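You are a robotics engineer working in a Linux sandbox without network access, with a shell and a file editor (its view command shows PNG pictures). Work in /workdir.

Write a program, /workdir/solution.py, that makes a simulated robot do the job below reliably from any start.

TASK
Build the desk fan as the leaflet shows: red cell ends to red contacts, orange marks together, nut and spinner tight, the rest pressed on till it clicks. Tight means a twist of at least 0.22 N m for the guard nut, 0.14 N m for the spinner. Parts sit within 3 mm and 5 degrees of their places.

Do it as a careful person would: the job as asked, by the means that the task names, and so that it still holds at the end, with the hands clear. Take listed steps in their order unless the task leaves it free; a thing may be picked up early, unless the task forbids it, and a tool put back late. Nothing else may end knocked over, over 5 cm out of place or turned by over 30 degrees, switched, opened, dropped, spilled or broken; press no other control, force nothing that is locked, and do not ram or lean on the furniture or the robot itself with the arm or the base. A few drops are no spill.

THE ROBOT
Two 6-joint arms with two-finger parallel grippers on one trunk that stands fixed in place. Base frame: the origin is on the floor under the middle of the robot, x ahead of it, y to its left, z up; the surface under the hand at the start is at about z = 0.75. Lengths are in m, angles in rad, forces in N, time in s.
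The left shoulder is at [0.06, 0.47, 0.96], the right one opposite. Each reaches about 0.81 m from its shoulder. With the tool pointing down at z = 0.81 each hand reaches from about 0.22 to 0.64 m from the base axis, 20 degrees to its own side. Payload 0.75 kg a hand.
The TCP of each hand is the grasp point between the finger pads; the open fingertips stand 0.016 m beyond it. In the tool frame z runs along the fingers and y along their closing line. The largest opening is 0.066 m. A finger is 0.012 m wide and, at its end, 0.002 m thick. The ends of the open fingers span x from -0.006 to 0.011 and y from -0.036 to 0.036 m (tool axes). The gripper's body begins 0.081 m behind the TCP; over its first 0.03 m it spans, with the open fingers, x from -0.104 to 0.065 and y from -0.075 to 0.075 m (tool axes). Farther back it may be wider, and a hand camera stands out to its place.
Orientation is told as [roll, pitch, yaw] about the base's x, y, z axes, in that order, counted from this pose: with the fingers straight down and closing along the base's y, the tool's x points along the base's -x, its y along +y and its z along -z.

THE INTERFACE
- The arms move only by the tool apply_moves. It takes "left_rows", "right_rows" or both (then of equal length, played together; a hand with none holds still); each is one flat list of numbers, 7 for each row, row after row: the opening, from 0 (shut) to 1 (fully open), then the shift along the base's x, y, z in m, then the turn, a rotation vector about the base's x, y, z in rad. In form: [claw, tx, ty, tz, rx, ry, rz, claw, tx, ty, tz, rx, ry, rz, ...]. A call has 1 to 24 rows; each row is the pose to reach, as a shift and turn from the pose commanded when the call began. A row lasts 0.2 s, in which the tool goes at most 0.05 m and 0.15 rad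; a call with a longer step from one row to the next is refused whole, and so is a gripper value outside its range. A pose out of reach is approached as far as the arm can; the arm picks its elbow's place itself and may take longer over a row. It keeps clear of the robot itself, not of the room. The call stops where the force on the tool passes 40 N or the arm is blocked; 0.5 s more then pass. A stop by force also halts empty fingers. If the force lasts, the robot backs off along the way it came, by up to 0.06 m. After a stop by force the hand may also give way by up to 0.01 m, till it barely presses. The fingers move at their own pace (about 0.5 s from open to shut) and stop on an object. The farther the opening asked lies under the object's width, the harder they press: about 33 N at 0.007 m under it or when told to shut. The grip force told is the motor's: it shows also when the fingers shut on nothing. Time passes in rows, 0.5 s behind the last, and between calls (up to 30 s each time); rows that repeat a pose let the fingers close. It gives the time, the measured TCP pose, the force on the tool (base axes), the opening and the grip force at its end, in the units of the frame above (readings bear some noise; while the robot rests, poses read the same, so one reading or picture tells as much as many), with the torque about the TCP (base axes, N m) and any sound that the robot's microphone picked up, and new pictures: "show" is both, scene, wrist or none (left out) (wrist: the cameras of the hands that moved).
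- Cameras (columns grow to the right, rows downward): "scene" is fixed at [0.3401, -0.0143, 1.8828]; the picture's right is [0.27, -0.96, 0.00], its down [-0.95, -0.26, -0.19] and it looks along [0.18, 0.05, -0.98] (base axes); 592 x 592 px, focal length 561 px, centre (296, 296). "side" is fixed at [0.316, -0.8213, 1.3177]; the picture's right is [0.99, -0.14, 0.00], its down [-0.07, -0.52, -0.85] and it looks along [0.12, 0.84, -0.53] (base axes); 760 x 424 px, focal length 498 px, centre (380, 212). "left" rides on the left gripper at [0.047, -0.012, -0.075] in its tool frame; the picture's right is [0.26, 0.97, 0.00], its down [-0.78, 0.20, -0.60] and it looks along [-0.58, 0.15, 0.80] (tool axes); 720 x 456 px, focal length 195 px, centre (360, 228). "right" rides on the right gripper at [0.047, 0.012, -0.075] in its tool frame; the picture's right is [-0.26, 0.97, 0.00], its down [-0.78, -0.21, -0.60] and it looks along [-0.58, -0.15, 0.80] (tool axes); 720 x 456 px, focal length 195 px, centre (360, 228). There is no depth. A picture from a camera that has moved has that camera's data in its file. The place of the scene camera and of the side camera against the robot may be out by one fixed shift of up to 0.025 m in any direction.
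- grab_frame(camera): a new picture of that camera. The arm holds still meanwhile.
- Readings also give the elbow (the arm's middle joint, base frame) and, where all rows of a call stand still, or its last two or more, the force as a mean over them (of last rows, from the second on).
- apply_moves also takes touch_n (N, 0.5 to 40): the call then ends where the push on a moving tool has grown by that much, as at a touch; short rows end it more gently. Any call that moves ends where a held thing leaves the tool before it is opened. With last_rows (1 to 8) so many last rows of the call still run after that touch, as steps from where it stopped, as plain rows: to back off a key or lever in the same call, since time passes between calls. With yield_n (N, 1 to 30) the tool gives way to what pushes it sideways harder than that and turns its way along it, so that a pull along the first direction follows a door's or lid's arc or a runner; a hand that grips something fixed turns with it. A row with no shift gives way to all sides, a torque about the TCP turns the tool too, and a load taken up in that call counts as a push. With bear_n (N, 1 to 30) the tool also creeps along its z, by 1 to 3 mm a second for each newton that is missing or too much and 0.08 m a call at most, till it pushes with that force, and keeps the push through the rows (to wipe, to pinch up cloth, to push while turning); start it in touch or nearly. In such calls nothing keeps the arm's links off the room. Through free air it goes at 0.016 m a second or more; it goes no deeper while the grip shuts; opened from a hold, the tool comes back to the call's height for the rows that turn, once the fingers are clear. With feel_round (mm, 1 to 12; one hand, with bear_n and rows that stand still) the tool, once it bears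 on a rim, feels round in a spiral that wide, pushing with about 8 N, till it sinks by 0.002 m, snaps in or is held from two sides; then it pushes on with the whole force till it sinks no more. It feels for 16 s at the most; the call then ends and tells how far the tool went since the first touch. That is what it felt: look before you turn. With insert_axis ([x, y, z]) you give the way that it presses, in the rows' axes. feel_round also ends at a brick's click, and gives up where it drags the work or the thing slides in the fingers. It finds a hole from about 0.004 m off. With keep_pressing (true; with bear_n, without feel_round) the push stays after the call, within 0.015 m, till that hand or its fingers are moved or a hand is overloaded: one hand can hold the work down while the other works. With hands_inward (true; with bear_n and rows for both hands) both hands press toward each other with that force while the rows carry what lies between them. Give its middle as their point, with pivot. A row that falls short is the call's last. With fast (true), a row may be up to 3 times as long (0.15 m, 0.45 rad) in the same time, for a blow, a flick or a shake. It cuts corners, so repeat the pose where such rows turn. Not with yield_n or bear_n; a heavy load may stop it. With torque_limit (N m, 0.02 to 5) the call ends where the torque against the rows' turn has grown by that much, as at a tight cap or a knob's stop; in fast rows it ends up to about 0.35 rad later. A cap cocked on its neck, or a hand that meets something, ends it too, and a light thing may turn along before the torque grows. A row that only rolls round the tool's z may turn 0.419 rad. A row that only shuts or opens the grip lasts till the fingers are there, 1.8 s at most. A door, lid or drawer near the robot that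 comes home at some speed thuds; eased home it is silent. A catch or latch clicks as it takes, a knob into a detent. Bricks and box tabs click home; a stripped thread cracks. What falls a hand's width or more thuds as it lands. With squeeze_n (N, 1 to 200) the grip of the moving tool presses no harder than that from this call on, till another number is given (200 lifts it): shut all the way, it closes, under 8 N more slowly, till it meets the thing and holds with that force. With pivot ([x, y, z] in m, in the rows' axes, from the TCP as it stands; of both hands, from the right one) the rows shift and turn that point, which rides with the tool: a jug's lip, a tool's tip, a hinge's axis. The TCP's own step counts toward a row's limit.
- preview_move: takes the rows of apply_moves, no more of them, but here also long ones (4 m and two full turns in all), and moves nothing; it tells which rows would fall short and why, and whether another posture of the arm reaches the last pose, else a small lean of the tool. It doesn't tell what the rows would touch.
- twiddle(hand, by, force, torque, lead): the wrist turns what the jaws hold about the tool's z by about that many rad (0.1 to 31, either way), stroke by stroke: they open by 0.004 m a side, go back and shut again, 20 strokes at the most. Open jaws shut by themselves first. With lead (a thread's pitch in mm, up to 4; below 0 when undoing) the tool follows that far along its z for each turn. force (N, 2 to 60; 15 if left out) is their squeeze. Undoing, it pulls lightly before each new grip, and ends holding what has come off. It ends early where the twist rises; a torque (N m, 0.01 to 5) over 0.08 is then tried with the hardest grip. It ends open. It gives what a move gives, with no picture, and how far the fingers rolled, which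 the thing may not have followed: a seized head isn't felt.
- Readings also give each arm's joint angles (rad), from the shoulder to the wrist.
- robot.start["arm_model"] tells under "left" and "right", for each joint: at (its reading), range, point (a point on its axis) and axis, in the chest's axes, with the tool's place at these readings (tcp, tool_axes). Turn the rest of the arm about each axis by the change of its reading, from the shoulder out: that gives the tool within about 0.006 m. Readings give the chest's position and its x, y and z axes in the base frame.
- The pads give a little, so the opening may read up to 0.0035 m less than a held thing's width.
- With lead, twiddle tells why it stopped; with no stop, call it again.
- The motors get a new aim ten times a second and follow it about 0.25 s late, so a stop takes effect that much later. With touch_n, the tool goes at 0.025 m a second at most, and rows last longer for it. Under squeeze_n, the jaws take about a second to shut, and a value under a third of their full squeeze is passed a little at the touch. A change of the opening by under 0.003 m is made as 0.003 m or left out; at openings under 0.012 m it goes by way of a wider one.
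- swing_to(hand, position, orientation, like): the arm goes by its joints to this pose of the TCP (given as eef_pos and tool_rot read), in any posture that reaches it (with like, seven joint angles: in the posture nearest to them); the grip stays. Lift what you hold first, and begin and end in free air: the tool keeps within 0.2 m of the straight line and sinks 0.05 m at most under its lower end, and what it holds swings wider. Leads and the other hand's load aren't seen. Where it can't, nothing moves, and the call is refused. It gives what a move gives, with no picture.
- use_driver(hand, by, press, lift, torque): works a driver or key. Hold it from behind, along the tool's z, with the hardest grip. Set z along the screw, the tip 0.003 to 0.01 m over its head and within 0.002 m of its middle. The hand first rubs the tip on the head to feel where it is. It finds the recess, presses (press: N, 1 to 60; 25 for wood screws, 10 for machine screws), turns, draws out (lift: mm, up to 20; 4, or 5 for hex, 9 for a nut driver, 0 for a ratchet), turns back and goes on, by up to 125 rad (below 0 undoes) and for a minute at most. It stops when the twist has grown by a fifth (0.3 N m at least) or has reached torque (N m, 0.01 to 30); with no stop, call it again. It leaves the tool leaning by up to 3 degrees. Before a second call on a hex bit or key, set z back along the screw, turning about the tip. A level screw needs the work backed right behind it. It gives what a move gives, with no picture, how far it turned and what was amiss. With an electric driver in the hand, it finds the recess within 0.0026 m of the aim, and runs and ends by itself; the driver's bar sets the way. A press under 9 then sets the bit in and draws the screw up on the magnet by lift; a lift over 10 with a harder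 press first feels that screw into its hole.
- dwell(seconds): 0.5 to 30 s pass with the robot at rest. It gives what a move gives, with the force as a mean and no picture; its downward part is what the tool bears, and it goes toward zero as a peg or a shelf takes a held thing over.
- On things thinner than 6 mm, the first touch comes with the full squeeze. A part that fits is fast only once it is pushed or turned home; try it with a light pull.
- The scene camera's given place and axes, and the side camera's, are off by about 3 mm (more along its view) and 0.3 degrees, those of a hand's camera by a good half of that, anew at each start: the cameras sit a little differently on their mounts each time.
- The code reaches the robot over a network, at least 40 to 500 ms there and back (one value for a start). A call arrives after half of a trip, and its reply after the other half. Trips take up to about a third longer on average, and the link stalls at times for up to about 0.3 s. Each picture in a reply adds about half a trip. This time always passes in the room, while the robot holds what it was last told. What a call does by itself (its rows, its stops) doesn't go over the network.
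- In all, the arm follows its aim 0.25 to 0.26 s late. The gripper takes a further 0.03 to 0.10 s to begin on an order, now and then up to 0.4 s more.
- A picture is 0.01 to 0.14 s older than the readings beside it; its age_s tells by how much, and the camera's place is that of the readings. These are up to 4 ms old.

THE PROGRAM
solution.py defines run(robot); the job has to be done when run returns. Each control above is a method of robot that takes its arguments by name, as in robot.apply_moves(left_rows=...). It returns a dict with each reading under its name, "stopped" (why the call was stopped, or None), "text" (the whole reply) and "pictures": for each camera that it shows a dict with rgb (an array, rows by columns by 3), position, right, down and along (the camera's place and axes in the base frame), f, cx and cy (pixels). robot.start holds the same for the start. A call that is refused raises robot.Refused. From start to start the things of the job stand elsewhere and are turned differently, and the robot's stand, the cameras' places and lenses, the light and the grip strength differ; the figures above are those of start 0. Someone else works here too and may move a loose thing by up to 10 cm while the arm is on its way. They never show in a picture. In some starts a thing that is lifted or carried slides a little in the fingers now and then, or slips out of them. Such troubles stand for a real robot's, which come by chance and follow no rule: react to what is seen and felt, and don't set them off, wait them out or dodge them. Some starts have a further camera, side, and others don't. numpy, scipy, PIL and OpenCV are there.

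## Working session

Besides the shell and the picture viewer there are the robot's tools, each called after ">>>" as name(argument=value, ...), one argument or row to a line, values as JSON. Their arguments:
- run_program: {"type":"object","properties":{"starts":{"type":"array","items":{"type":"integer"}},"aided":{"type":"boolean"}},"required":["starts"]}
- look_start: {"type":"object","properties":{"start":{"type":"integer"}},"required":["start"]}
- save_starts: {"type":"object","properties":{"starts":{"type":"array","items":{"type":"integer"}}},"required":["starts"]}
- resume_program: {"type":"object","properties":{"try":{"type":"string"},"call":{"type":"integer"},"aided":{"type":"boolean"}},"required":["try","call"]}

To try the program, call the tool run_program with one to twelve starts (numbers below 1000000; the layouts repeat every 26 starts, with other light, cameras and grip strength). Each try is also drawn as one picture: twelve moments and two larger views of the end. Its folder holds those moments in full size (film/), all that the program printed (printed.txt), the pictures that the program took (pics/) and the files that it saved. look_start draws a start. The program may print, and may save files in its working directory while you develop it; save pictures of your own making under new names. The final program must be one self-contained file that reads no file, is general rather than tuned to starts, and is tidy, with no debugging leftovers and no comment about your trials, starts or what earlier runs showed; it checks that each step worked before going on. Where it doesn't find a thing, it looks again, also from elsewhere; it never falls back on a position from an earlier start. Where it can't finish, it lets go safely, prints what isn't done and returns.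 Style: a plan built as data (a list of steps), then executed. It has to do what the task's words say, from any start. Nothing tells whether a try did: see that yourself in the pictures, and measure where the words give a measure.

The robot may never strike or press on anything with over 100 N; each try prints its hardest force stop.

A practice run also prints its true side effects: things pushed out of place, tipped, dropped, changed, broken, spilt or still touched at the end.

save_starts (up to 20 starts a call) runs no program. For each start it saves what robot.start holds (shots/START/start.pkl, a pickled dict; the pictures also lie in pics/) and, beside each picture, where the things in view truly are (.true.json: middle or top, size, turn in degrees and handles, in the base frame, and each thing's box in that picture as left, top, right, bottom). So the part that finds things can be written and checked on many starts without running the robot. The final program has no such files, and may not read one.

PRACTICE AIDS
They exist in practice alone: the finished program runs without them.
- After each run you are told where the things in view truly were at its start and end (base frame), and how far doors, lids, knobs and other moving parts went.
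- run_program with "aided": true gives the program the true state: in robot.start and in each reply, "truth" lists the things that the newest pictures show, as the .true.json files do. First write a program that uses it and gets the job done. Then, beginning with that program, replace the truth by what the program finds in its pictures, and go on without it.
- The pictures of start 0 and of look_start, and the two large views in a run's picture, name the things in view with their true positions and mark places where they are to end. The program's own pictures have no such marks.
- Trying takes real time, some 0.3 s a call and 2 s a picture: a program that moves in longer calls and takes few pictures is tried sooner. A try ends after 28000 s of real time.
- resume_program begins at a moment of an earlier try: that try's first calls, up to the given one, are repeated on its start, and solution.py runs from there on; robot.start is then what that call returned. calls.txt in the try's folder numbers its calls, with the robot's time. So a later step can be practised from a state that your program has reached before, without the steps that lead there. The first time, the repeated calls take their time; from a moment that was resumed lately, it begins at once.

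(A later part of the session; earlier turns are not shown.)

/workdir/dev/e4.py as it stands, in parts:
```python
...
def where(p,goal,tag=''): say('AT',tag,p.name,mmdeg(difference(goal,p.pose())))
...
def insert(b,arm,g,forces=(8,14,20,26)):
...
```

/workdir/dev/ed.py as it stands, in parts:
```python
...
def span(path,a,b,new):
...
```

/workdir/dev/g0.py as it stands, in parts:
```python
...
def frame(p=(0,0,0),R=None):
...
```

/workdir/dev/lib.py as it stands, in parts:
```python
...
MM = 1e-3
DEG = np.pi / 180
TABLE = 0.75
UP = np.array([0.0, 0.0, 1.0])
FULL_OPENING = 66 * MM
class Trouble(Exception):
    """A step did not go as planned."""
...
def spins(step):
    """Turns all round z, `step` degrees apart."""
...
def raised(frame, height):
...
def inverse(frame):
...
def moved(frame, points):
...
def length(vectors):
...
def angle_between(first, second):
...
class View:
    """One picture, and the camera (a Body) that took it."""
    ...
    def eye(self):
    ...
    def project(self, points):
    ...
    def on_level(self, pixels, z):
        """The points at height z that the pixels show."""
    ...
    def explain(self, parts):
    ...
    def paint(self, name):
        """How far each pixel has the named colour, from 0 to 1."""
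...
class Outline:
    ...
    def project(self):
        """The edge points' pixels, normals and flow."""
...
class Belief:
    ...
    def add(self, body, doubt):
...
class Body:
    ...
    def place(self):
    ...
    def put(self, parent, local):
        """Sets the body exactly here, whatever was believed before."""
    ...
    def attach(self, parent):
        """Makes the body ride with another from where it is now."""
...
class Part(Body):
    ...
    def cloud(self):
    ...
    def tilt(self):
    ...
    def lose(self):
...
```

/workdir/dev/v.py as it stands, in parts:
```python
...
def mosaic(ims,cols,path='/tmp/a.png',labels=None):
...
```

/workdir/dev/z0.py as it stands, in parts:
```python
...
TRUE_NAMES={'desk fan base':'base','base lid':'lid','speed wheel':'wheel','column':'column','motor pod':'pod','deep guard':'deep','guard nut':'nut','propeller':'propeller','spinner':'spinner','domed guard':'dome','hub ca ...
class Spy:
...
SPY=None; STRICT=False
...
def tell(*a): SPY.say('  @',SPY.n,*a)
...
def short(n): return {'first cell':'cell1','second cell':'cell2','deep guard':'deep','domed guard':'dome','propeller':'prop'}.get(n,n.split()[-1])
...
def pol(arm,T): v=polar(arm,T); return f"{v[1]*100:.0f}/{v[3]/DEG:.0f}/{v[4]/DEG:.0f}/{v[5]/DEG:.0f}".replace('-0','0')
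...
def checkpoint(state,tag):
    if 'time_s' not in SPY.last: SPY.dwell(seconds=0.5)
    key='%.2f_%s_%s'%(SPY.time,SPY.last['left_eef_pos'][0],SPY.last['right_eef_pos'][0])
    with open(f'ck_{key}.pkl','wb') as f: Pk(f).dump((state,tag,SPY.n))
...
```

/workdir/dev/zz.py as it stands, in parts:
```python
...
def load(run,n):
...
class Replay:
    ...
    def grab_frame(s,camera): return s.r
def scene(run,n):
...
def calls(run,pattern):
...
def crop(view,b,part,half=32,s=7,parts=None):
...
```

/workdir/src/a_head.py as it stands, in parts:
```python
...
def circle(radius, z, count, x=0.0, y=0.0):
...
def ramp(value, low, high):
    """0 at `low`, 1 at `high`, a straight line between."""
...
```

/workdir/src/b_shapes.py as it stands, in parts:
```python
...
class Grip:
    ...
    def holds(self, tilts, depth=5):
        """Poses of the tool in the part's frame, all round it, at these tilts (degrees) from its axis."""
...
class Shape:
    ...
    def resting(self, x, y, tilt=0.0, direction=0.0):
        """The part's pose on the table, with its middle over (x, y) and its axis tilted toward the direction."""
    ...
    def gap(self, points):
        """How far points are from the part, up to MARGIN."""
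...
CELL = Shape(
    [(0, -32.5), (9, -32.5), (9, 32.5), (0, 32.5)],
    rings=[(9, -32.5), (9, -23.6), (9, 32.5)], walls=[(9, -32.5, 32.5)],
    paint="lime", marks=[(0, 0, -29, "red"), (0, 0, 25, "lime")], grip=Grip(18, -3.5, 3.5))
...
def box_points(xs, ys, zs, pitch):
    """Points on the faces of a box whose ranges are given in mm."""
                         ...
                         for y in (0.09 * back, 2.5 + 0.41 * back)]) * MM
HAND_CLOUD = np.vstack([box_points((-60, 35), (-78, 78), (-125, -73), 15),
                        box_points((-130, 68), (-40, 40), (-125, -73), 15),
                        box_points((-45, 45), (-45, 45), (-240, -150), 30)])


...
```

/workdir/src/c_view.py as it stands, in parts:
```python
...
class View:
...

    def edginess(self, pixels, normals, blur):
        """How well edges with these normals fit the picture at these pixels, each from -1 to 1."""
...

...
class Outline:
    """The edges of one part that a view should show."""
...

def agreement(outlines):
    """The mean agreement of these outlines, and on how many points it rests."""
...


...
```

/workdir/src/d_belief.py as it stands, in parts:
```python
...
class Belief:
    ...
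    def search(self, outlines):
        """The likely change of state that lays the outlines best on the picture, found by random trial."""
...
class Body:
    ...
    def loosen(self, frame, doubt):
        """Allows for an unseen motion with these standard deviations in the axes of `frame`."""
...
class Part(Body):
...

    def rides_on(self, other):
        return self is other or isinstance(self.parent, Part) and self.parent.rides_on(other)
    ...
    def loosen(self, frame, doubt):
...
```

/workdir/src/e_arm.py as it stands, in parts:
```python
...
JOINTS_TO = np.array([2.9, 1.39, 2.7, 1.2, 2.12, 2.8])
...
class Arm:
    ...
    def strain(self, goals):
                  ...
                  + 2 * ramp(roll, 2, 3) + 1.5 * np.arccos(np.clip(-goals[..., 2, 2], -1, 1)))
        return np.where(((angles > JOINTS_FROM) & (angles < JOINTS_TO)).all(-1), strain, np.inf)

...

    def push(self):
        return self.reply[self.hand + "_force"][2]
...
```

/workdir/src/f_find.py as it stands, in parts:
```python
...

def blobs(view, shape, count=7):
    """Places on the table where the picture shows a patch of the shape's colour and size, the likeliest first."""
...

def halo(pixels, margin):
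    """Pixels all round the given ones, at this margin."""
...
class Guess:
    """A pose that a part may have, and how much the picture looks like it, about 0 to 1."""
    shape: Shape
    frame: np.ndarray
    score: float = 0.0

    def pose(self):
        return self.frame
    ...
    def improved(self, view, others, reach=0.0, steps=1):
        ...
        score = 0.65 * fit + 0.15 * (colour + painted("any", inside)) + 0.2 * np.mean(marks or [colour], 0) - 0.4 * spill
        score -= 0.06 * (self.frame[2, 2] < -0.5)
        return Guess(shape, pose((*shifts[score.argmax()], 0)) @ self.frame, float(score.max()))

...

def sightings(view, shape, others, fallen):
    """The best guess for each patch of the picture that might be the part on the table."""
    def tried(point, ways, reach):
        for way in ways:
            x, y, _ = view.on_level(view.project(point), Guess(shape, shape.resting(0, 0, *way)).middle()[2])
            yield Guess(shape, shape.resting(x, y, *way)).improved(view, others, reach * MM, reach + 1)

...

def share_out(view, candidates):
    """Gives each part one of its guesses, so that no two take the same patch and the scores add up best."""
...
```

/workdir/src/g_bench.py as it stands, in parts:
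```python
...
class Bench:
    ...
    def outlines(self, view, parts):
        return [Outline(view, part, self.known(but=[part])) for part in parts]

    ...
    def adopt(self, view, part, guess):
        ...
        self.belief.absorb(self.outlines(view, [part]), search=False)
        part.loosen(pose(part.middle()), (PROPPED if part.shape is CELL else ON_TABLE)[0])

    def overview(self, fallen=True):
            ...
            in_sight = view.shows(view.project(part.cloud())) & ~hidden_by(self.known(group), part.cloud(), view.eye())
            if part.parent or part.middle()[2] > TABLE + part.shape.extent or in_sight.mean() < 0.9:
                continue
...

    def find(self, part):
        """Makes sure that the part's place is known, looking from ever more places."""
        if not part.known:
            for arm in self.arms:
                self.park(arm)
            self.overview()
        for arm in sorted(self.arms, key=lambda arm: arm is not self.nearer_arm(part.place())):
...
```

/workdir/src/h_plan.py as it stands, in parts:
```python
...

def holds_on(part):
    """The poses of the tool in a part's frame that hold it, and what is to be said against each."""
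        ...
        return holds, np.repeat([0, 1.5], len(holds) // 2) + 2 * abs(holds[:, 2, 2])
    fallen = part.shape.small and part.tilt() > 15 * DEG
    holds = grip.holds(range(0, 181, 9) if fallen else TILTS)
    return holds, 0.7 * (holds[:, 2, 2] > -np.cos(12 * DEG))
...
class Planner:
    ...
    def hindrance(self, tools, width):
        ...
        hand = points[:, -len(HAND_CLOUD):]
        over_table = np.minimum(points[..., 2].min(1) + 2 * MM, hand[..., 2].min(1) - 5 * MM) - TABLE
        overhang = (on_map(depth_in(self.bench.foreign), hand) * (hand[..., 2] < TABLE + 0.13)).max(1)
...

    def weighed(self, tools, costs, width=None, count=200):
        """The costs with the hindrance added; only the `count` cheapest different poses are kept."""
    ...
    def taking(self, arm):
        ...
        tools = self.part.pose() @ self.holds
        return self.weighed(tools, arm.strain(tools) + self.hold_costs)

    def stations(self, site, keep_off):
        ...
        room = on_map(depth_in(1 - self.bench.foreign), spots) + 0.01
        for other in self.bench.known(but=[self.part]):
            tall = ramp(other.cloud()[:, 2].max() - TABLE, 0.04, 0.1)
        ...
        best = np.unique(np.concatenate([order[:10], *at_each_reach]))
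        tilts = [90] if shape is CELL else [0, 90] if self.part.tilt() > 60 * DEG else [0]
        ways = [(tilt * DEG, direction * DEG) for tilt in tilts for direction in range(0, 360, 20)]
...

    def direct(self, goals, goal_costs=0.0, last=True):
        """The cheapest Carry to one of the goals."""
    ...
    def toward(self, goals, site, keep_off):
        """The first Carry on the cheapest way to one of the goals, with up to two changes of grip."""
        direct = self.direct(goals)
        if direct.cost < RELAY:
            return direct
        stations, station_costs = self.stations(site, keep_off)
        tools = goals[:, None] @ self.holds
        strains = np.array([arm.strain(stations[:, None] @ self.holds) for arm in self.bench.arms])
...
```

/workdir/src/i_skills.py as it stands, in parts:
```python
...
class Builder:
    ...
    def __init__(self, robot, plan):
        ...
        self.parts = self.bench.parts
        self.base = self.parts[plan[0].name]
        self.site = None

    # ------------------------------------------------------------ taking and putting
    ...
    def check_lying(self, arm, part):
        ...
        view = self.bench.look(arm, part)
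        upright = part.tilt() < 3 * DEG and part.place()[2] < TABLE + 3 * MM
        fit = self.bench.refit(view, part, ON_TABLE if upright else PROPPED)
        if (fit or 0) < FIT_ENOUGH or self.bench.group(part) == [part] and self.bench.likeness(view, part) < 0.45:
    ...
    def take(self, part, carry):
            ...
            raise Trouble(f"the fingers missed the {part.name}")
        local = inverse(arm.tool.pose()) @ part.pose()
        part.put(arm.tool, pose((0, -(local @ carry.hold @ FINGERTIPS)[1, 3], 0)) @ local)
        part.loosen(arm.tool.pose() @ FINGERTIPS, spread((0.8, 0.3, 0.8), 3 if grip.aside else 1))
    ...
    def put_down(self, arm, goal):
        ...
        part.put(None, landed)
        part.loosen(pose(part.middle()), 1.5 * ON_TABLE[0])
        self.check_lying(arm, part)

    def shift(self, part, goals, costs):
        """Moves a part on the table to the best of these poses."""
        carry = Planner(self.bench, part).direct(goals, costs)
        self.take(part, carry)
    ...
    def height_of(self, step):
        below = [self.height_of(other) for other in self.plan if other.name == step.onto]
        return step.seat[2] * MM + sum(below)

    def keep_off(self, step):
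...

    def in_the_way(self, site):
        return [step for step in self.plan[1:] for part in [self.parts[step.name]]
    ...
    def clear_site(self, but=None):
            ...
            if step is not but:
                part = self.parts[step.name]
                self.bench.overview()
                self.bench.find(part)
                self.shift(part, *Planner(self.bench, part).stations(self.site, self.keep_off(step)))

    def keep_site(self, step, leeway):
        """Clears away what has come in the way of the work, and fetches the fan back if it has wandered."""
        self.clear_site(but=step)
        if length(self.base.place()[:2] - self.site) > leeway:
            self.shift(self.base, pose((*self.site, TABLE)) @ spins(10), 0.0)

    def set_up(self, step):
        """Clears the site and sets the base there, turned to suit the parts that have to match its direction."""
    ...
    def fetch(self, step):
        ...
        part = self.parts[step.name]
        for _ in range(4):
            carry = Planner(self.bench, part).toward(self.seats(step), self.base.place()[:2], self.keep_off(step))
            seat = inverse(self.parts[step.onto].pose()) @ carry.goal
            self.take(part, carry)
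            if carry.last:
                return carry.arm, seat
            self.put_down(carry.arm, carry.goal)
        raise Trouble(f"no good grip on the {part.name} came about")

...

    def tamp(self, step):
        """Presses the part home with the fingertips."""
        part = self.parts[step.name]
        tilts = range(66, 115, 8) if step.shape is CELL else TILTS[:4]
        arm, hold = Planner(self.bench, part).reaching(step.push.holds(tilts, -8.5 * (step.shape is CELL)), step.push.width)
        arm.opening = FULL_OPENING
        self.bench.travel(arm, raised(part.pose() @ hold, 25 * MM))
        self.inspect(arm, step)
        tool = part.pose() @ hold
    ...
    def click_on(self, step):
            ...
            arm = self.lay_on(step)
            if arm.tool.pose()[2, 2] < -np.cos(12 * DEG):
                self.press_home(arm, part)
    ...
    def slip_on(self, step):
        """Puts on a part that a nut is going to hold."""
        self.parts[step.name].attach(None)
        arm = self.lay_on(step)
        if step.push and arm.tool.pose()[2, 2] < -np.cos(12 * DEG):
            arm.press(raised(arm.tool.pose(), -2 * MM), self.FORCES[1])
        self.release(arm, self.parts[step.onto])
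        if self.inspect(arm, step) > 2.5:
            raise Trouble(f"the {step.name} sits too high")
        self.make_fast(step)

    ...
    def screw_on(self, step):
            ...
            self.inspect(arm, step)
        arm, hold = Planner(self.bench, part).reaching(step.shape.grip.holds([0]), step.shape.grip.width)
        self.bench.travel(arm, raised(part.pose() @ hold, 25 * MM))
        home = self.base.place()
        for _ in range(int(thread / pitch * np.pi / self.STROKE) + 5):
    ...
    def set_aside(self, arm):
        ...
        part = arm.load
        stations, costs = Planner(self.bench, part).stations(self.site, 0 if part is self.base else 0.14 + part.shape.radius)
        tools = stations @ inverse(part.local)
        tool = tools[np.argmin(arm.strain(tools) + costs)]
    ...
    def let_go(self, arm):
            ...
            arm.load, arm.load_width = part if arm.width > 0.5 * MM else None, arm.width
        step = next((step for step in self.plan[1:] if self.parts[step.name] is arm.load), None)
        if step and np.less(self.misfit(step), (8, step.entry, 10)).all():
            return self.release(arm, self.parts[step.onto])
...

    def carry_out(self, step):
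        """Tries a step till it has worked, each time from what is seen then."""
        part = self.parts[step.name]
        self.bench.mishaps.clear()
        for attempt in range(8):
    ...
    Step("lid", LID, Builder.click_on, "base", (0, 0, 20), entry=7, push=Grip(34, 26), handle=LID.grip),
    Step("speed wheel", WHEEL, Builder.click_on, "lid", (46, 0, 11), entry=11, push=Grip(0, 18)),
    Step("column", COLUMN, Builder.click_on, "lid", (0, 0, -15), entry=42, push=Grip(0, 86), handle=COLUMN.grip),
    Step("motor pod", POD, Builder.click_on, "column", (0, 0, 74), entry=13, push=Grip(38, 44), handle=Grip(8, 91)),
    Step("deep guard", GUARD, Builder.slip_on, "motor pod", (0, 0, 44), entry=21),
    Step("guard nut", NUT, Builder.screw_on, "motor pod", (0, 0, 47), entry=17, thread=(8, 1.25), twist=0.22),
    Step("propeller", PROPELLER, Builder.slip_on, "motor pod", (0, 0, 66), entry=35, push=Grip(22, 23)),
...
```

```bash
cd /workdir && python - <<'E'
import sys; sys.path.insert(0,'dev'); from ed import *
span('src/f_find.py',"def blobs(","def halo(",'''def blobs(view, shape, perched, count=7):
    """Pixels with a patch of the shape's colour and size, on the table or on other parts, the likeliest first."""
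    level = TABLE + max(shape.middle, 8 * MM) + 30 * MM * perched
    chart = from_above(view, view.paint(shape.paint) * (1 if perched else view.unexplained), level)
    ground = from_above(view, 1 - view.unexplained if perched else view.paint("green"), level)
    size = (shape.radius + min(shape.extent, 2 * shape.radius)) / 2 / GRID
    inner, outer = (cv2.GaussianBlur(chart, (0, 0), share * size) for share in (0.6, 0.95))
    response = (inner - outer) * cv2.GaussianBlur(ground, (0, 0), 1.5 * size)
    peaks = (response >= cv2.dilate(response, np.ones((9, 9)))) & (response > 0.008)
    return view.project(np.insert(MAP[peaks][np.argsort(-response[peaks])[:count]], 2, level, axis=1))


''')
span('src/f_find.py',"def sightings(","def share_out(",'''def landed(view, pixel, shape, way, carriers):
    """The guess that the shape lies this way where the pixel's ray first meets one of the carriers, or the table."""
    level = Guess(shape, shape.resting(0, 0, *way)).middle()[2]
    guess = Guess(shape, shape.resting(*view.on_level(pixel, level)[:2], *way))
    ray = view.eye() - guess.middle()
    shifts = np.outer(np.arange(0, min(0.22, ray[2] - 0.05), 2 * MM), ray / ray[2])
    touching = np.zeros(len(shifts), bool)
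    for other in carriers:
        if length(np.cross(other.place() - view.eye(), ray)) < (other.shape.extent + shape.extent) * length(ray):
            points = moved(inverse(other.pose()), moved(guess.frame, shape.filling) + shifts[:, None])
            touching |= other.shape.gap(points).min(1) < 2 * MM
    return Guess(shape, pose(shifts[touching][-1]) @ guess.frame) if touching.any() else guess


def sightings(view, shape, others, fallen):
    """The best guess for each patch of the picture that might be the part."""
    def tried(pixel, ways, reach):
        return (landed(view, pixel, shape, way, others * perched).improved(view, others, reach * MM, reach + 1)
                for way in ways)

    found, ways = [], attitudes(shape, fallen)
    for perched in {False, fallen and shape.small}:
        for pixel in blobs(view, shape, perched):
            if not shape.small:
                rough, = best_of(tried(pixel, ways[::max(1, len(ways) // 6)], 22))
                if rough.score < 0.35:
                    continue
                pixel = view.project(rough.middle())
            found += best_of(guess.improved(view, others, 2 * MM, 9) for guess in best_of(tried(pixel, ways, 8), 4))
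    return best_of(found, len(found))


''')
sub('src/f_find.py',("        score -= 0.06 * (self.frame[2, 2] < -0.5)\n","""        upside_down, perched = self.frame[2, 2] < -0.5, moved(self.frame, shape.cloud)[:, 2].min() > TABLE + 12 * MM
        score -= 0.06 * upside_down + 0.15 * perched
"""))
sub('src/g_bench.py',(" or part.middle()[2] > TABLE + part.shape.extent",""),
('''        """Makes sure that the part's place is known, looking from ever more places."""''','''        """Looks for a missing part from ever more places. Tells whether its place is known."""'''),
("""        if not part.known:
            raise Trouble(f"the {part.name} is not to be seen")
        part.strayed = False
""","""        part.strayed = not part.known
        return part.known

    def need(self, part):
        self.overview()
        if not self.find(part):
            raise Trouble(f"the {part.name} is not to be seen")
"""))
sub('src/h_plan.py',("for other in self.bench.known(but=[self.part]):","for other in self.bench.known(but=self.bench.group(self.part)):"))
sub('src/i_skills.py',
("""                self.bench.overview()
                self.bench.find(part)
                self.shift(part, *Planner(self.bench, part).stations(self.site, self.keep_off(step)))
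""","""                self.bench.need(part)
                self.shift(part, *self.stations(part))
"""),
("""    def in_the_way(self""","""    def stations(self, part):
        return Planner(self.bench, part).stations(self.site, 0 if part is self.base else self.keep_off(self.steps[part]))

    def in_the_way(self"""),
("""        below = [self.height_of(other) for other in self.plan if other.name == step.onto]
        return step.seat[2] * MM + sum(below)
""","""        return step.seat[2] * MM + (self.height_of(self.steps[self.parts[step.onto]]) if step.onto else 0)
"""),
("""        self.base = self.parts[plan[0].name]
        self.site = None
""","""        self.steps = {self.parts[step.name]: step for step in plan}
        self.base = self.parts[plan[0].name]
        self.site = self.choose_site()
"""),
("""                self.bench.overview()
                self.bench.find(self.base)
        goals""","""                self.bench.need(self.base)
        goals"""),
("- self.site) > leeway:","- self.site) > leeway and not self.in_the_way(self.site):"),
("""    def set_up(self, step):""","""    def make_room(self, part):
        \"\"\"Moves away whatever lies nearest to the part.\"\"\"
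        nearest = min((other for other in self.bench.known(but=[part]) if not other.parent),
                      key=lambda other: length(other.middle()[:2] - part.middle()[:2]) - other.shape.radius)
        self.shift(nearest, *self.stations(nearest))

    def set_up(self, step):"""),
("""        for _ in range(4):
            carry = Planner(self.bench, part).toward(self.seats(step), self.base.place()[:2], self.keep_off(step))
""","""        for attempt in range(5):
            carry = Planner(self.bench, part).toward(self.seats(step), self.base.place()[:2], self.keep_off(step))
            if np.isinf(carry.cost) and not attempt and part.cloud()[:, 2].min() < TABLE + 4 * MM:
                self.make_room(part)
                continue
"""),
("""    def tamp(self, step):
""","""    def reach_for(self, part, grip, tilts, depth=0.0):
        \"\"\"Brings the open hand that suits best over a part on the fan.\"\"\"
        arm, hold = Planner(self.bench, part).reaching(grip.holds(tilts, depth), grip.width)
        arm.opening = FULL_OPENING
        self.bench.travel(arm, raised(part.pose() @ hold, 25 * MM))
        return arm, hold

    def tamp(self, step):
"""),
("""        tilts = range(66, 115, 8) if step.shape is CELL else TILTS[:4]
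        arm, hold = Planner(self.bench, part).reaching(step.push.holds(tilts, -8.5 * (step.shape is CELL)), step.push.width)
        arm.opening = FULL_OPENING
        self.bench.travel(arm, raised(part.pose() @ hold, 25 * MM))
""","""        tilts, depth = (range(66, 115, 8), -8.5) if step.shape is CELL else (TILTS[:4], 0)
        arm, hold = self.reach_for(part, step.push, tilts, depth)
"""),
("""        self.parts[step.name].attach(None)
        arm = self.lay_on(step)
        if step.push and arm.tool.pose()[2, 2] < -np.cos(12 * DEG):
            arm.press(raised(arm.tool.pose(), -2 * MM), self.FORCES[1])
        self.release(arm, self.parts[step.onto])
        if self.inspect(arm, step) > 2.5:
            raise Trouble(f"the {step.name} sits too high")
""","""        part = self.parts[step.name]
        if part.parent:
            arm, _ = self.reach_for(part, part.grip, TILTS[:4])
        else:
            arm = self.lay_on(step)
            if step.push and arm.points_down():
                arm.press(raised(arm.tool.pose(), -2 * MM), self.FORCES[1])
            self.release(arm, self.parts[step.onto])
        if self.inspect(arm, step) > 2.5:
            part.attach(None)
            raise Trouble(f"the {part.name} sits too high")
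"""),
("            if arm.tool.pose()[2, 2] < -np.cos(12 * DEG):","            if arm.points_down():"),
("""        arm, hold = Planner(self.bench, part).reaching(step.shape.grip.holds([0]), step.shape.grip.width)
        self.bench.travel(arm, raised(part.pose() @ hold, 25 * MM))
""","""        arm, _ = self.reach_for(part, part.grip, [0])
"""),
("""        stations, costs = Planner(self.bench, part).stations(self.site, 0 if part is self.base else 0.14 + part.shape.radius)
""","""        stations, costs = self.stations(part)
"""),
("""        step = next((step for step in self.plan[1:] if self.parts[step.name] is arm.load), None)
        if step and np.less""","""        step = self.steps.get(arm.load)
        if step and step.onto and np.less"""),
("""    def carry_out(self, step):
        \"\"\"Tries a step till it has worked, each time from what is seen then.\"\"\"
        part = self.parts[step.name]
""","""    def locate(self, step):
        \"\"\"Finds the step's part. One that is nowhere else may have dropped into its place, and is looked for there.\"\"\"
        part = self.parts[step.name]
        strayed = part.strayed
        self.bench.need(self.base)
        found = self.bench.find(part)
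        if strayed and step.onto and (not found or np.less(self.misfit(step), (4, step.entry, 10)).all()):
            part.put(self.parts[step.onto], self.seated(step, step.thread[0]))
            part.known, part.strayed = True, False
        if not part.known:
            raise Trouble(f"the {part.name} is not to be seen")

    def carry_out(self, step):
        \"\"\"Tries a step till it has worked, each time from what is seen then.\"\"\"
"""),
("""                self.bench.overview()
                self.bench.find(self.base)
                self.bench.find(part)
                if step.onto and not part.parent and attempt < 5:""","""                self.locate(step)
                if step.onto and not self.parts[step.name].parent and attempt < 5:"""),
)
sub('src/e_arm.py',("""    def push(self):""","""    def points_down(self):
        return angle_between(self.tool.pose()[:3, 2], -UP) < 12 * DEG

    def push(self):"""))
E
cat > dev/z1.py <<'E'
# ---- drop test: drop each small part on the table and stand it up again
def stand_up(B,step):
    arm,seat=B.fetch(step); B.put_down(arm,B.base.pose()@seat)
def _run(robot):
    B=Builder(robot,PLAN); b=B.bench; b.survey(); rng=np.random.default_rng(int(abs(robot.start['left_eef_pos'][0])*1e4+abs(robot.start['left_force'][0])*10))
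    B.keep_site=lambda *a:None; B.keep_off=lambda s:0.0
    names=['speed wheel','column','motor pod','guard nut','spinner','hub cap']; rng.shuffle(names)
    for name in names:
        if SPY.n>520: break
        p=B.parts[name]
        try:
            b.need(p); goals,costs=Planner(b,p).stations(np.array([.42,np.sign(p.place()[1])*.2]),0); c=Planner(b,p).direct(goals,costs); B.take(p,c); a=c.arm
            v=polar(a,c.goal@c.hold); v[2]+=rng.uniform(.05,.1); v[3]=rng.uniform(-10,20)*DEG; v[4]=rng.choice([-1,1])*(50 if p.shape.top<30 else 25)*DEG; v[5]=np.sign(v[4])*70*DEG
            b.travel(a,from_polar(a,*v)); a.load=None; a.set_opening(FULL_OPENING); p.lose(); b.park(a); SPY.grab_frame(camera='scene')
            tr=lambda:[(t['centre'],t.get('tilt',0),t['yaw']) for t in SPY.truth if TRUE_NAMES.get(t['name'],'?') in name]
            tell('DROPPED',name,tr())
            goal=c.goal
            st=Step(name,p.shape,stand_up,'base',tuple(moved(inverse(B.base.pose()),goal[:3,3])/MM),entry=-99); B.steps[p]=st
            ok=B.carry_out(st); tell('RESULT',name,ok,tr())
        except (Trouble,robot.Refused) as e: tell('SETUP FAILED',e)
        B.finish()
def checkpoint(s,tag): pass
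_print=print
def print(*a): 
    if len(a)>1 or 'Error' in str(a): _print(*a) if 'file' not in a else None
def _say(s,*a): _print(*a,file=s.f,flush=True)
Spy.say=_say
E
cat dev/build.py; python dev/build.py z0.py z1.py; python -m pyflakes src/*.py 2>/dev/null | grep -v "undefined name" | head; cd dev; cat > t22.py <<'E'
from zz import *
import time
solution.SPY.truth=None
b,a=scene('040_start52',257); b.mishaps=[]; p=b.parts['speed wheel']; p.lose(); v=b.look(a); v.explain(b.known()); t=time.time()
ims=[]
for g in sightings(v,p.shape,b.known(),True)[:4]: print(round(g.score,2),g.middle()*1e3,g.frame[:3,2])
print(time.time()-t)
b.pick_out(v,[p],True); ims.append(crop(v,b,p))
b,a=scene('040_start52',263); b.mishaps=[]; p=b.parts['speed wheel']; p.lose(); b.overview(); print(p.known,p.middle()*1e3,p.tilt())
v=View(b.robot.r['pictures']['scene'],b.camera); ims.append(crop(v,b,p)); mosaic(ims,2)
E
python t22.py
```

```text
import sys,glob
# build.py [extra dev files...] : concatenates src/*.py (+extras) into solution.py and dev/lib.py
src='\n\n'.join(open(f).read() for f in sorted(glob.glob('/workdir/src/*.py')))
open('/workdir/dev/lib.py','w').write(src)
if sys.argv[1:]!=['lib']:
    open('/workdir/solution.py','w').write('\n\n'.join([src]+[open('/workdir/dev/'+f).read() for f in sys.argv[1:]]))Traceback (most recent call last):
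  File "/workdir/dev/t22.py", line 6, in <module>
    for g in sightings(v,p.shape,b.known(),True)[:4]: print(round(g.score,2),g.middle()*1e3,g.frame[:3,2])
             ~~~~~~~~~^^^^^^^^^^^^^^^^^^^^^^^^^^
  File "/workdir/solution.py", line 1042, in sightings
    found += best_of(guess.improved(view, others, 2 * MM, 9) for guess in best_of(tried(pixel, ways, 8), 4))
                                                                          ~~~~~~~^^^^^^^^^^^^^^^^^^^^^^^^^^
  File "/workdir/solution.py", line 1011, in best_of
    return sorted(guesses, key=lambda guess: -guess.score)[:count]
           ~~~~~~^^^^^^^^^^^^^^^^^^^^^^^^^^^^^^^^^^^^^^^^^
  File "/workdir/solution.py", line 1031, in <genexpr>
    return (landed(view, pixel, shape, way, others * perched).improved(view, others, reach * MM, reach + 1)
                                            ~~~~~~~^~~~~~~~~
TypeError: can't multiply sequence by non-int of type 'numpy.bool'
```

```bash
cd /workdir && python - <<'E'
import sys; sys.path.insert(0,'dev'); from ed import *
sub('src/f_find.py',("""        return (landed(view, pixel, shape, way, others * perched).improved(view, others, reach * MM, reach + 1)
                for way in ways)
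""","""        for way in ways:
            yield landed(view, pixel, shape, way, others if perched else []).improved(view, others, reach * MM, reach + 1)
"""))
E
python dev/build.py z0.py z1.py; cd dev; sed -i '1a print=__builtins__.print' t22.py; python t22.py
```

```text
0.67 [287.9  -4.1 798.7] [-0.3  0.9  0. ]
0.66 [320.5   0.  789.6] [0. 0. 1.]
0.63 [ 438.3 -105.3  788.7] [0.6 0.8 0. ]
0.59 [ 319.3 -150.5  792.7] [1.  0.2 0. ]
1.0813229084014893
True [ 591.4 -272.2  761.6] 0.0
```

```bash
cd /workdir && python - <<'E'
import sys; sys.path.insert(0,'dev'); from ed import *
span('src/f_find.py',"def landed(","def share_out(",'''def landings(view, pixel, shape, way, carriers):
    """Guesses that the shape lies this way on the pixel's ray: on the carriers or, if none are given, on the table."""
    level = Guess(shape, shape.resting(0, 0, *way)).middle()[2]
    guess = Guess(shape, shape.resting(*view.on_level(pixel, level)[:2], *way))
    if not carriers:
        return [guess]
    ray = (view.eye() - guess.middle()) / (view.eye()[2] - level)
    heights = np.arange(0, min(0.22, view.eye()[2] - level - 0.05), 2 * MM)
    points = moved(guess.frame, shape.filling) + np.outer(heights, ray)[:, None]
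    touching = heights == 0
    for other in carriers:
        if length(np.cross(other.place() - view.eye(), ray)) < (other.shape.extent + shape.extent) * length(ray):
            touching |= other.shape.gap(moved(inverse(other.pose()), points)).min(1) < 2 * MM
    return [Guess(shape, pose(height * ray) @ guess.frame, handicap=0.15)
            for height in heights[touching][-1] - np.array([0, 5, 10]) * MM if height > 0]


def sightings(view, shape, others, fallen):
    """The best guess for each patch of the picture that might be the part."""
    def tried(pixel, ways, reach):
        for way in ways:
            for guess in landings(view, pixel, shape, way, others if perched else []):
                yield guess.improved(view, others, reach * MM, reach + 1)

    found, ways = [], attitudes(shape, fallen)
    for perched in {False, fallen and shape.small}:
        for pixel in blobs(view, shape, perched):
            if not shape.small:
                rough, = best_of(tried(pixel, ways[::max(1, len(ways) // 6)], 22))
                if rough.score < 0.35:
                    continue
                pixel = view.project(rough.middle())
            found += best_of(guess.improved(view, others, 2 * MM, 9) for guess in best_of(tried(pixel, ways, 8), 4))
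    return best_of(found, len(found))


''')
sub('src/f_find.py',("""        upside_down, perched = self.frame[2, 2] < -0.5, moved(self.frame, shape.cloud)[:, 2].min() > TABLE + 12 * MM
        score -= 0.06 * upside_down + 0.15 * perched
""","        score -= self.handicap + 0.06 * (self.frame[2, 2] < -0.5)\n"),
("@ self.frame, float(score.max()))","@ self.frame, float(score.max()), self.handicap)"),
("    score: float = 0.0\n","    score: float = 0.0\n    handicap: float = 0.0\n"),
("looks like it, about 0 to 1.\"\"\"\n    shape","looks like it: about 0 to 1, less its handicap.\"\"\"\n    shape"))
span('src/g_bench.py',"    def find(self, part):","    def need(",'''    def search(self, part):
        """Looks for a missing part from ever more places, yielding after each."""
        for arm in self.arms:
            self.park(arm)
        yield self.overview()
        for arm in sorted(self.arms, key=lambda arm: arm is not self.nearer_arm(part.place())):
            for view in self.tour(arm, LOOKOUTS):
                yield self.pick_out(view, [part], fallen=True)

    def confirm(self, part):
        if part.known and part.strayed:
            self.examine(part)
            part.strayed = not part.known
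        return part.known

    def find(self, part):
        """Tells whether the part's place is known, after a search if need be."""
        return self.confirm(part) or any(self.confirm(part) for _ in self.search(part))

''')
sub('src/g_bench.py',("""        part.loosen(pose(part.middle()), (PROPPED if part.shape is CELL else ON_TABLE)[0])""",
"""        part.loosen(pose(part.middle()), (ON_TABLE if part.stands() else PROPPED)[0])"""))
sub('src/d_belief.py',("""    def rides_on(self""","""    def stands(self):
        return self.tilt() < 3 * DEG and self.place()[2] < TABLE + 3 * MM

    def rides_on(self"""))
sub('src/i_skills.py',("""        upright = part.tilt() < 3 * DEG and part.place()[2] < TABLE + 3 * MM
        fit = self.bench.refit(view, part, ON_TABLE if upright else PROPPED)""","""        fit = self.bench.refit(view, part, ON_TABLE if part.stands() else PROPPED)"""),
("""            seat = inverse(self.parts[step.onto].pose()) @ carry.goal
            self.take(part, carry)
            if carry.last:
                return carry.arm, seat
            self.put_down(carry.arm, carry.goal)
""","""            seat, fallen = inverse(self.parts[step.onto].pose()) @ carry.goal, has_fallen(part)
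            self.take(part, carry)
            if carry.last:
                return carry.arm, seat
            self.put_down(carry.arm, carry.goal)
            part.strayed = fallen
            self.bench.need(part)
"""))
sub('src/h_plan.py',("""    fallen = part.shape.small and part.tilt() > 15 * DEG
    holds = grip.holds(range(0, 181, 9) if fallen else TILTS)""","""    holds = grip.holds(range(0, 181, 9) if has_fallen(part) else TILTS)"""),
("def holds_on(part):","""def has_fallen(part):
    return part.shape.small and part.shape is not CELL and part.tilt() > 15 * DEG


def holds_on(part):"""),
("""        \"\"\"The first Carry on the cheapest way to one of the goals, with up to two changes of grip.\"\"\"
        direct = self.direct(goals)
""","""        \"\"\"The first Carry on the cheapest way to one of the goals, with up to two changes of grip.

        A part that has fallen over is first stood up on the table.
        \"\"\"
        direct = self.direct(goals, np.inf if has_fallen(self.part) else 0)
"""))
E
sed -n '/def toward/,/def reaching/p' src/h_plan.py
```

```text
    def toward(self, goals, site, keep_off):
        """The first Carry on the cheapest way to one of the goals, with up to two changes of grip.

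        A part that has fallen over is first stood up on the table.
        """
        direct = self.direct(goals, np.inf if has_fallen(self.part) else 0)
        if direct.cost < RELAY:
            return direct
        stations, station_costs = self.stations(site, keep_off)
        tools = goals[:, None] @ self.holds
        strains = np.array([arm.strain(stations[:, None] @ self.holds) for arm in self.bench.arms])
        in_hand = np.array([self.weighed(tools, arm.strain(tools), count=400).min(0) for arm in self.bench.arms])
        for _ in range(2):
            onward = (strains + (in_hand + self.hold_costs)[:, None]).min((0, 2)) + station_costs + RELAY
            in_hand = np.minimum(in_hand, (strains + onward[:, None]).min(1))
        return min(direct, self.direct(stations, onward, last=False), key=lambda carry: carry.cost)

    def reaching(self, holds, width):
```

```bash
cd /workdir && python - <<'E'
import sys; sys.path.insert(0,'dev'); from ed import *
sub('src/i_skills.py',("""            seat, fallen = inverse(self.parts[step.onto].pose()) @ carry.goal, has_fallen(part)
""","""            seat = inverse(self.parts[step.onto].pose()) @ carry.goal
"""),("""            part.strayed = fallen
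            self.bench.need(part)
""",""),
("""        local = inverse(arm.tool.pose()) @ part.pose()
""","""        part.strayed = has_fallen(part)
        local = inverse(arm.tool.pose()) @ part.pose()
"""),
("""1.5 * ON_TABLE[0])
        self.check_lying(arm, part)
""","""1.5 * ON_TABLE[0])
        if part.strayed:
            self.bench.need(part)
        else:
            self.check_lying(arm, part)
"""))
span('src/h_plan.py',"        tilts = [90] if shape is CELL","    def direct(",'''        ways = [(tilt * DEG, direction * DEG, cost) for tilt, cost in self.tilts().items() for direction in range(0, 360, 20)]
        return (np.array([shape.resting(*spot, *way[:2]) for spot in spots[best] for way in ways]),
                np.add.outer(costs[best], [way[2] for way in ways]).ravel())

    def tilts(self):
        """The tilts (degrees) at which the part may be let go, and their costs. A squat one rights itself a little."""
        if not has_fallen(self.part):
            return {90 if self.part.shape is CELL else 0: 0}
        return {0: 0, 18: 1.5, 90: 12, 99: 13.5} if self.part.shape.top < 20 * MM else {0: 0, 90: 12}

''')
E
python dev/build.py z0.py z1.py; cd dev; cat > t22.py <<'E'
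from zz import *
print=__builtins__.print
import time
b,a=scene('040_start52',257); b.mishaps=[]; p=b.parts['speed wheel']; p.lose(); v=b.look(a); v.explain(b.known()); t=time.time()
for g in sightings(v,p.shape,b.known(),True)[:3]: print(round(g.score,2),g.middle()*1e3,g.frame[:3,2])
print(time.time()-t)
b,a=scene('040_start52',263); b.mishaps=[]; p=b.parts['speed wheel']; p.lose(); b.overview(); print(p.known,p.middle()*1e3,p.tilt())
b=load('041_start121',calls('041_start121','== column')[0]+1); b.mishaps=[]
B=Builder.__new__(Builder); B.bench=b; B.parts=b.parts; B.plan=PLAN; B.base=b.parts['base']
for name in ['column','motor pod','guard nut','spinner','hub cap','speed wheel']:
    p=b.parts[name]; old=p.parent,p.local; st=next(s for s in PLAN if s.name==name); goals=pose(B.base.place()+[0,0,.13])@spins(10)
    for tilt,d in [(90,0),(90,90),(90,180),(90,270),(180,0)][:5 if p.shape.top<.03 else 4]:
        p.put(None,p.shape.resting(.42,.25,tilt*DEG,d*DEG)); t=time.time(); c=Planner(b,p).toward(goals,B.base.place()[:2],.15)
        print(short(name),tilt,d,c.arm.hand[0],'%.1f'%c.cost,pol(c.arm,p.pose()@c.hold),pol(c.arm,c.goal@c.hold),'->%.0f %.0fs'%(angle_between(c.goal[:3,2],UP)/DEG,time.time()-t),end=' | ')
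    p.put(*old); print()
import resource; print(resource.getrusage(0).ru_maxrss/1e3)
E
python t22.py
```

```text
0.78 [287.3  -6.6 788.7] [0.9 0.3 0. ]
0.76 [ 442.9 -126.4  776.7] [-0.5 -0.9  0. ]
0.69 [319.2  -0.1 779.6] [0. 0. 1.]
2.450676202774048
True [317.2  -6.7 797.6] 0.0
column 90 0 l 12.5 43/-20/1/-32 41/-46/63/139 ->0 4s | column 90 90 l inf 41/90/61/180 55/0/0/-64 ->0 4s | column 90 180 l inf 41/90/-33/180 55/0/0/-64 ->0 3s | column 90 270 l 11.8 43/-35/-32/-129 38/-44/8/-8 ->0 3s | 
pod 90 0 l inf 43/-90/31/0 55/0/0/-64 ->0 4s | pod 90 90 l inf 42/90/60/-180 55/0/0/-64 ->0 4s | pod 90 180 l inf 41/90/-32/180 55/0/0/-64 ->0 3s | pod 90 270 l inf 43/-90/-58/0 55/0/0/-64 ->0 4s | 
nut 90 0 l inf 43/-90/31/0 55/0/0/-64 ->0 7s | nut 90 90 l inf 42/90/60/180 55/0/0/-64 ->0 7s | nut 90 180 l inf 41/90/-32/180 55/0/0/-64 ->0 6s | nut 90 270 l inf 43/-90/-57/0 55/0/0/-64 ->0 6s | nut 180 0 l inf 42/-180/0/32 55/0/0/-64 ->0 7s | 
spinner 90 0 l inf 43/-90/31/0 55/0/0/-64 ->0 6s | spinner 90 90 l inf 42/90/60/180 55/0/0/-64 ->0 7s | spinner 90 180 l inf 41/90/-32/180 55/0/0/-64 ->0 6s | spinner 90 270 l inf 43/-90/-57/0 55/0/0/-64 ->0 6s | spinner 180 0 l inf 42/-180/0/32 55/0/0/-64 ->0 6s | 
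cap 90 0 l inf 43/-90/30/0 55/0/0/-64 ->0 6s | cap 90 90 l inf 41/90/60/180 55/0/0/-64 ->0 6s | cap 90 180 l inf 41/90/-32/180 55/0/0/-64 ->0 5s | cap 90 270 l inf 43/-90/-57/0 55/0/0/-64 ->0 6s | cap 180 0 l inf 42/-180/0/32 55/0/0/-64 ->0 6s | 
wheel 90 0 l inf 43/-90/31/0 55/0/0/-64 ->0 6s | wheel 90 90 l inf 42/90/60/180 55/0/0/-64 ->0 5s | wheel 90 180 l inf 41/90/-32/180 55/0/0/-64 ->0 5s | wheel 90 270 l inf 43/-90/-57/0 55/0/0/-64 ->0 6s | wheel 180 0 l inf 42/-180/0/32 55/0/0/-64 ->0 6s | 
1985.972
```

```bash
cd /workdir && python - <<'E'
import sys; sys.path.insert(0,'dev'); from ed import *
sub('src/a_head.py',("import re\n","import copy\nimport re\n"))
sub('src/c_view.py',("""    def edginess(self""","""    def without(self, parts):
        \"\"\"A copy of the view in which the edges of these parts are rubbed out.\"\"\"
        other, field = copy.copy(self), self.field(0).copy()
        for outline in outlines_of(self, parts, parts):
            for x, y in np.round(outline.project()[0]).astype(int).tolist():
                cv2.circle(field, (x, y), 2, (0, 0), -1)
        other.fields = {0: field}
        return other

    def edginess(self"""),
("""def agreement(outlines):""","""def outlines_of(view, parts, among):
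    return [Outline(view, part, [other for other in among if other is not part]) for part in parts]


def agreement(outlines):"""))
sub('src/g_bench.py',("return [Outline(view, part, self.known(but=[part])) for part in parts]","return outlines_of(view, parts, self.known())"))
span('src/f_find.py',"def sightings(","def share_out(",'''def sightings(view, shape, others, fallen, perched=False):
    """The best guess for each patch of the picture that might be the part."""
    def tried(pixel, ways, reach):
        for way in ways:
            for guess in landings(view, pixel, shape, way, others if perched else []):
                yield guess.improved(view, others, reach * MM, reach + 1)

    found, ways = [], attitudes(shape, fallen)
    for pixel in blobs(view, shape, perched):
        if not shape.small:
            rough, = best_of(tried(pixel, ways[::max(1, len(ways) // 6)], 22))
            if rough.score < 0.35:
                continue
            pixel = view.project(rough.middle())
        found += best_of(guess.improved(view, others, 2 * MM, 9) for guess in best_of(tried(pixel, ways, 8), 4))
    if fallen and shape.small and not perched:
        found += sightings(view.without(others), shape, others, fallen, perched=True)
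    return best_of(found, len(found))


''')
sub('src/e_arm.py',("""        return np.where(((angles > JOINTS_FROM) & (angles < JOINTS_TO)).all(-1), strain, np.inf)""",
"""        over_table = (goals[..., 2, :3] @ HAND_CORNERS.T).min(-1) + goals[..., 2, 3] - TABLE
        fits = ((angles > JOINTS_FROM) & (angles < JOINTS_TO)).all(-1) & (over_table > 5 * MM)
        return np.where(fits, strain + 2 * ramp(over_table, 9 * MM, 5 * MM), np.inf)"""))
sub('src/b_shapes.py',("""HAND_CLOUD = np.vstack([box_points((-60, 35), (-78, 78), (-125, -73), 15),
                        box_points((-130, 68), (-40, 40), (-125, -73), 15),
                        box_points((-45, 45), (-45, 45), (-240, -150), 30)])
""","""HAND_BOXES = [((-60, 35), (-78, 78), (-125, -73)), ((-130, 68), (-40, 40), (-125, -73))]
HAND_CORNERS = np.vstack([box_points(*box, np.inf) for box in HAND_BOXES])
HAND_CLOUD = np.vstack([*(box_points(*box, 15) for box in HAND_BOXES), box_points((-45, 45), (-45, 45), (-240, -150), 30)])
"""))
sub('src/h_plan.py',("over_table = np.minimum(points[..., 2].min(1) + 2 * MM, hand[..., 2].min(1) - 5 * MM) - TABLE","over_table = points[..., 2].min(1) + 2 * MM - TABLE"),
("""        direct = self.direct(goals, np.inf if has_fallen(self.part) else 0)
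        if direct.cost < RELAY:
            return direct
        stations, station_costs = self.stations(site, keep_off)
""","""        stations, station_costs = self.stations(site, keep_off)
        if has_fallen(self.part):
            return self.direct(stations, station_costs, last=False)
        direct = self.direct(goals)
        if direct.cost < RELAY:
            return direct
"""))
E
python dev/build.py z0.py z1.py; cd dev; sed -i 's/ %.0fs.%(angle_between(c.goal\[:3,2\],UP)\/DEG,time.time()-t)/'"'"'%(angle_between(c.goal[:3,2],UP)\/DEG)/' t22.py; python t22.py
```

```text
0.77 [287.3  -6.6 788.7] [0.9 0.3 0. ]
0.62 [ 439.7 -110.8  786.7] [-0.6 -0.8  0. ]
0.58 [317.5   1.  789.6] [0. 0. 1.]
1.9108967781066895
True [285.4  -7.1 787.6] 0.0
column 90 0 l 5.8 43/-20/1/-32 41/-46/63/139 ->0 | column 90 90 l 5.1 42/19/43/49 38/-44/8/-8 ->0 | column 90 180 l 6.6 41/10/-18/151 41/-46/63/139 ->0 | column 90 270 l 5.1 43/-35/-32/-129 38/-44/8/-8 ->0 | 
pod 90 0 l 7.6 43/-33/-1/-37 43/-37/56/132 ->0 | pod 90 90 l 5.1 42/23/53/38 40/-36/2/-3 ->0 | pod 90 180 l 7.6 42/19/-22/154 41/-48/47/147 ->0 | pod 90 270 l 5.2 43/-47/-35/-128 40/-36/2/-3 ->0 | 
nut 90 0 l 6.4 43/-16/9/-30 45/-30/47/128 ->18 | nut 90 90 l 5.7 42/12/47/46 40/-28/4/5 ->18 | nut 90 180 l 7.2 42/15/-30/156 44/-10/46/95 ->18 | nut 90 270 l 6.0 43/-21/-30/52 44/11/34/71 ->18 | nut 180 0 l inf 42/-180/0/32 96/0/0/-65 ->0 | 
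spinner 90 0 l 7.1 43/-16/9/-30 45/-30/47/128 ->18 | spinner 90 90 l 6.1 42/20/42/48 41/-27/-1/9 ->18 | spinner 90 180 l 7.2 42/19/-22/154 44/-16/43/109 ->18 | spinner 90 270 l 6.0 43/-35/-32/-128 41/-27/3/-12 ->18 | spinner 180 0 l inf 42/-180/0/32 101/0/0/-57 ->0 | 
cap 90 0 l 6.5 43/-16/9/-30 44/-30/47/128 ->18 | cap 90 90 l 5.7 42/12/47/46 40/-28/4/5 ->18 | cap 90 180 l 7.2 41/15/-30/156 44/-10/46/95 ->18 | cap 90 270 l 6.1 43/-35/-32/-129 41/-27/3/-12 ->18 | cap 180 0 l inf 42/-180/0/32 91/0/0/-74 ->0 | 
wheel 90 0 l 7.9 43/-16/9/-30 45/-30/47/128 ->18 | wheel 90 90 l 6.7 42/15/23/-124 46/-2/45/93 ->18 | wheel 90 180 l 7.5 42/19/-22/154 46/-14/43/106 ->18 | wheel 90 270 l 6.3 43/-15/-23/55 46/-2/45/93 ->18 | wheel 180 0 l inf 42/-180/0/32 91/0/0/-74 ->0 | 
442.312
```

```bash
cd /workdir/dev; cat > t23.py <<'E'
from zz import *
print=__builtins__.print
b=load('041_start121',calls('041_start121','== column')[0]+1); b.mishaps=[]
p=b.parts['guard nut']; p.put(None,p.shape.resting(.42,.25,180*DEG,0)); P=Planner(b,p); a=b.arms[0]
t=P.taking(a); tl=np.round(np.arccos(-P.holds[:,2,2])/DEG); print(np.unique(tl[np.isfinite(t)],return_counts=True))
E
python t23.py
```

```text
(array([153., 162., 171., 180.]), array([43, 59, 61, 62]))
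```

```bash
cd /workdir && python - <<'E'
import sys; sys.path.insert(0,'dev'); from ed import *
sub('src/h_plan.py',("return self.weighed(tools, arm.strain(tools) + self.hold_costs)","return self.weighed(tools, arm.strain(tools) + self.hold_costs, count=600)"),("width=None, count=200","width=None, count=300"))
E
python dev/build.py z0.py z1.py; cd dev; sed -i 's/\[(90,0),(90,90),(90,180),(90,270),(180,0)\]\[:5 if p.shape.top<.03 else 4\]/[(180,0)][:int(p.shape.top<.03)]/' t22.py; time python t22.py | tail -5
```

```text
nut 180 0 l 23.8 43/-34/45/134 40/-38/2/-55 ->99 | 
spinner 180 0 l 24.7 43/-34/45/134 40/-37/-10/-39 ->99 | 
cap 180 0 l 24.5 43/-34/45/134 40/-38/2/-55 ->99 | 
wheel 180 0 l inf 42/-180/0/32 91/0/0/-74 ->0 | 
515.28
real	0m9.332s
user	0m9.029s
sys	0m0.776s
```

```bash
cd /workdir && sed -i 's/90: 12, 99: 13.5}/90: 12, 99: 13, 108: 16}/' src/h_plan.py && python dev/build.py z0.py z1.py && python -c "import solution"; rm -rf runs/03[0-7]_*/b*.pkl; df -h . | tail -1
```

```text
/dev/vda        252G  5.7G   76G   7% /
```

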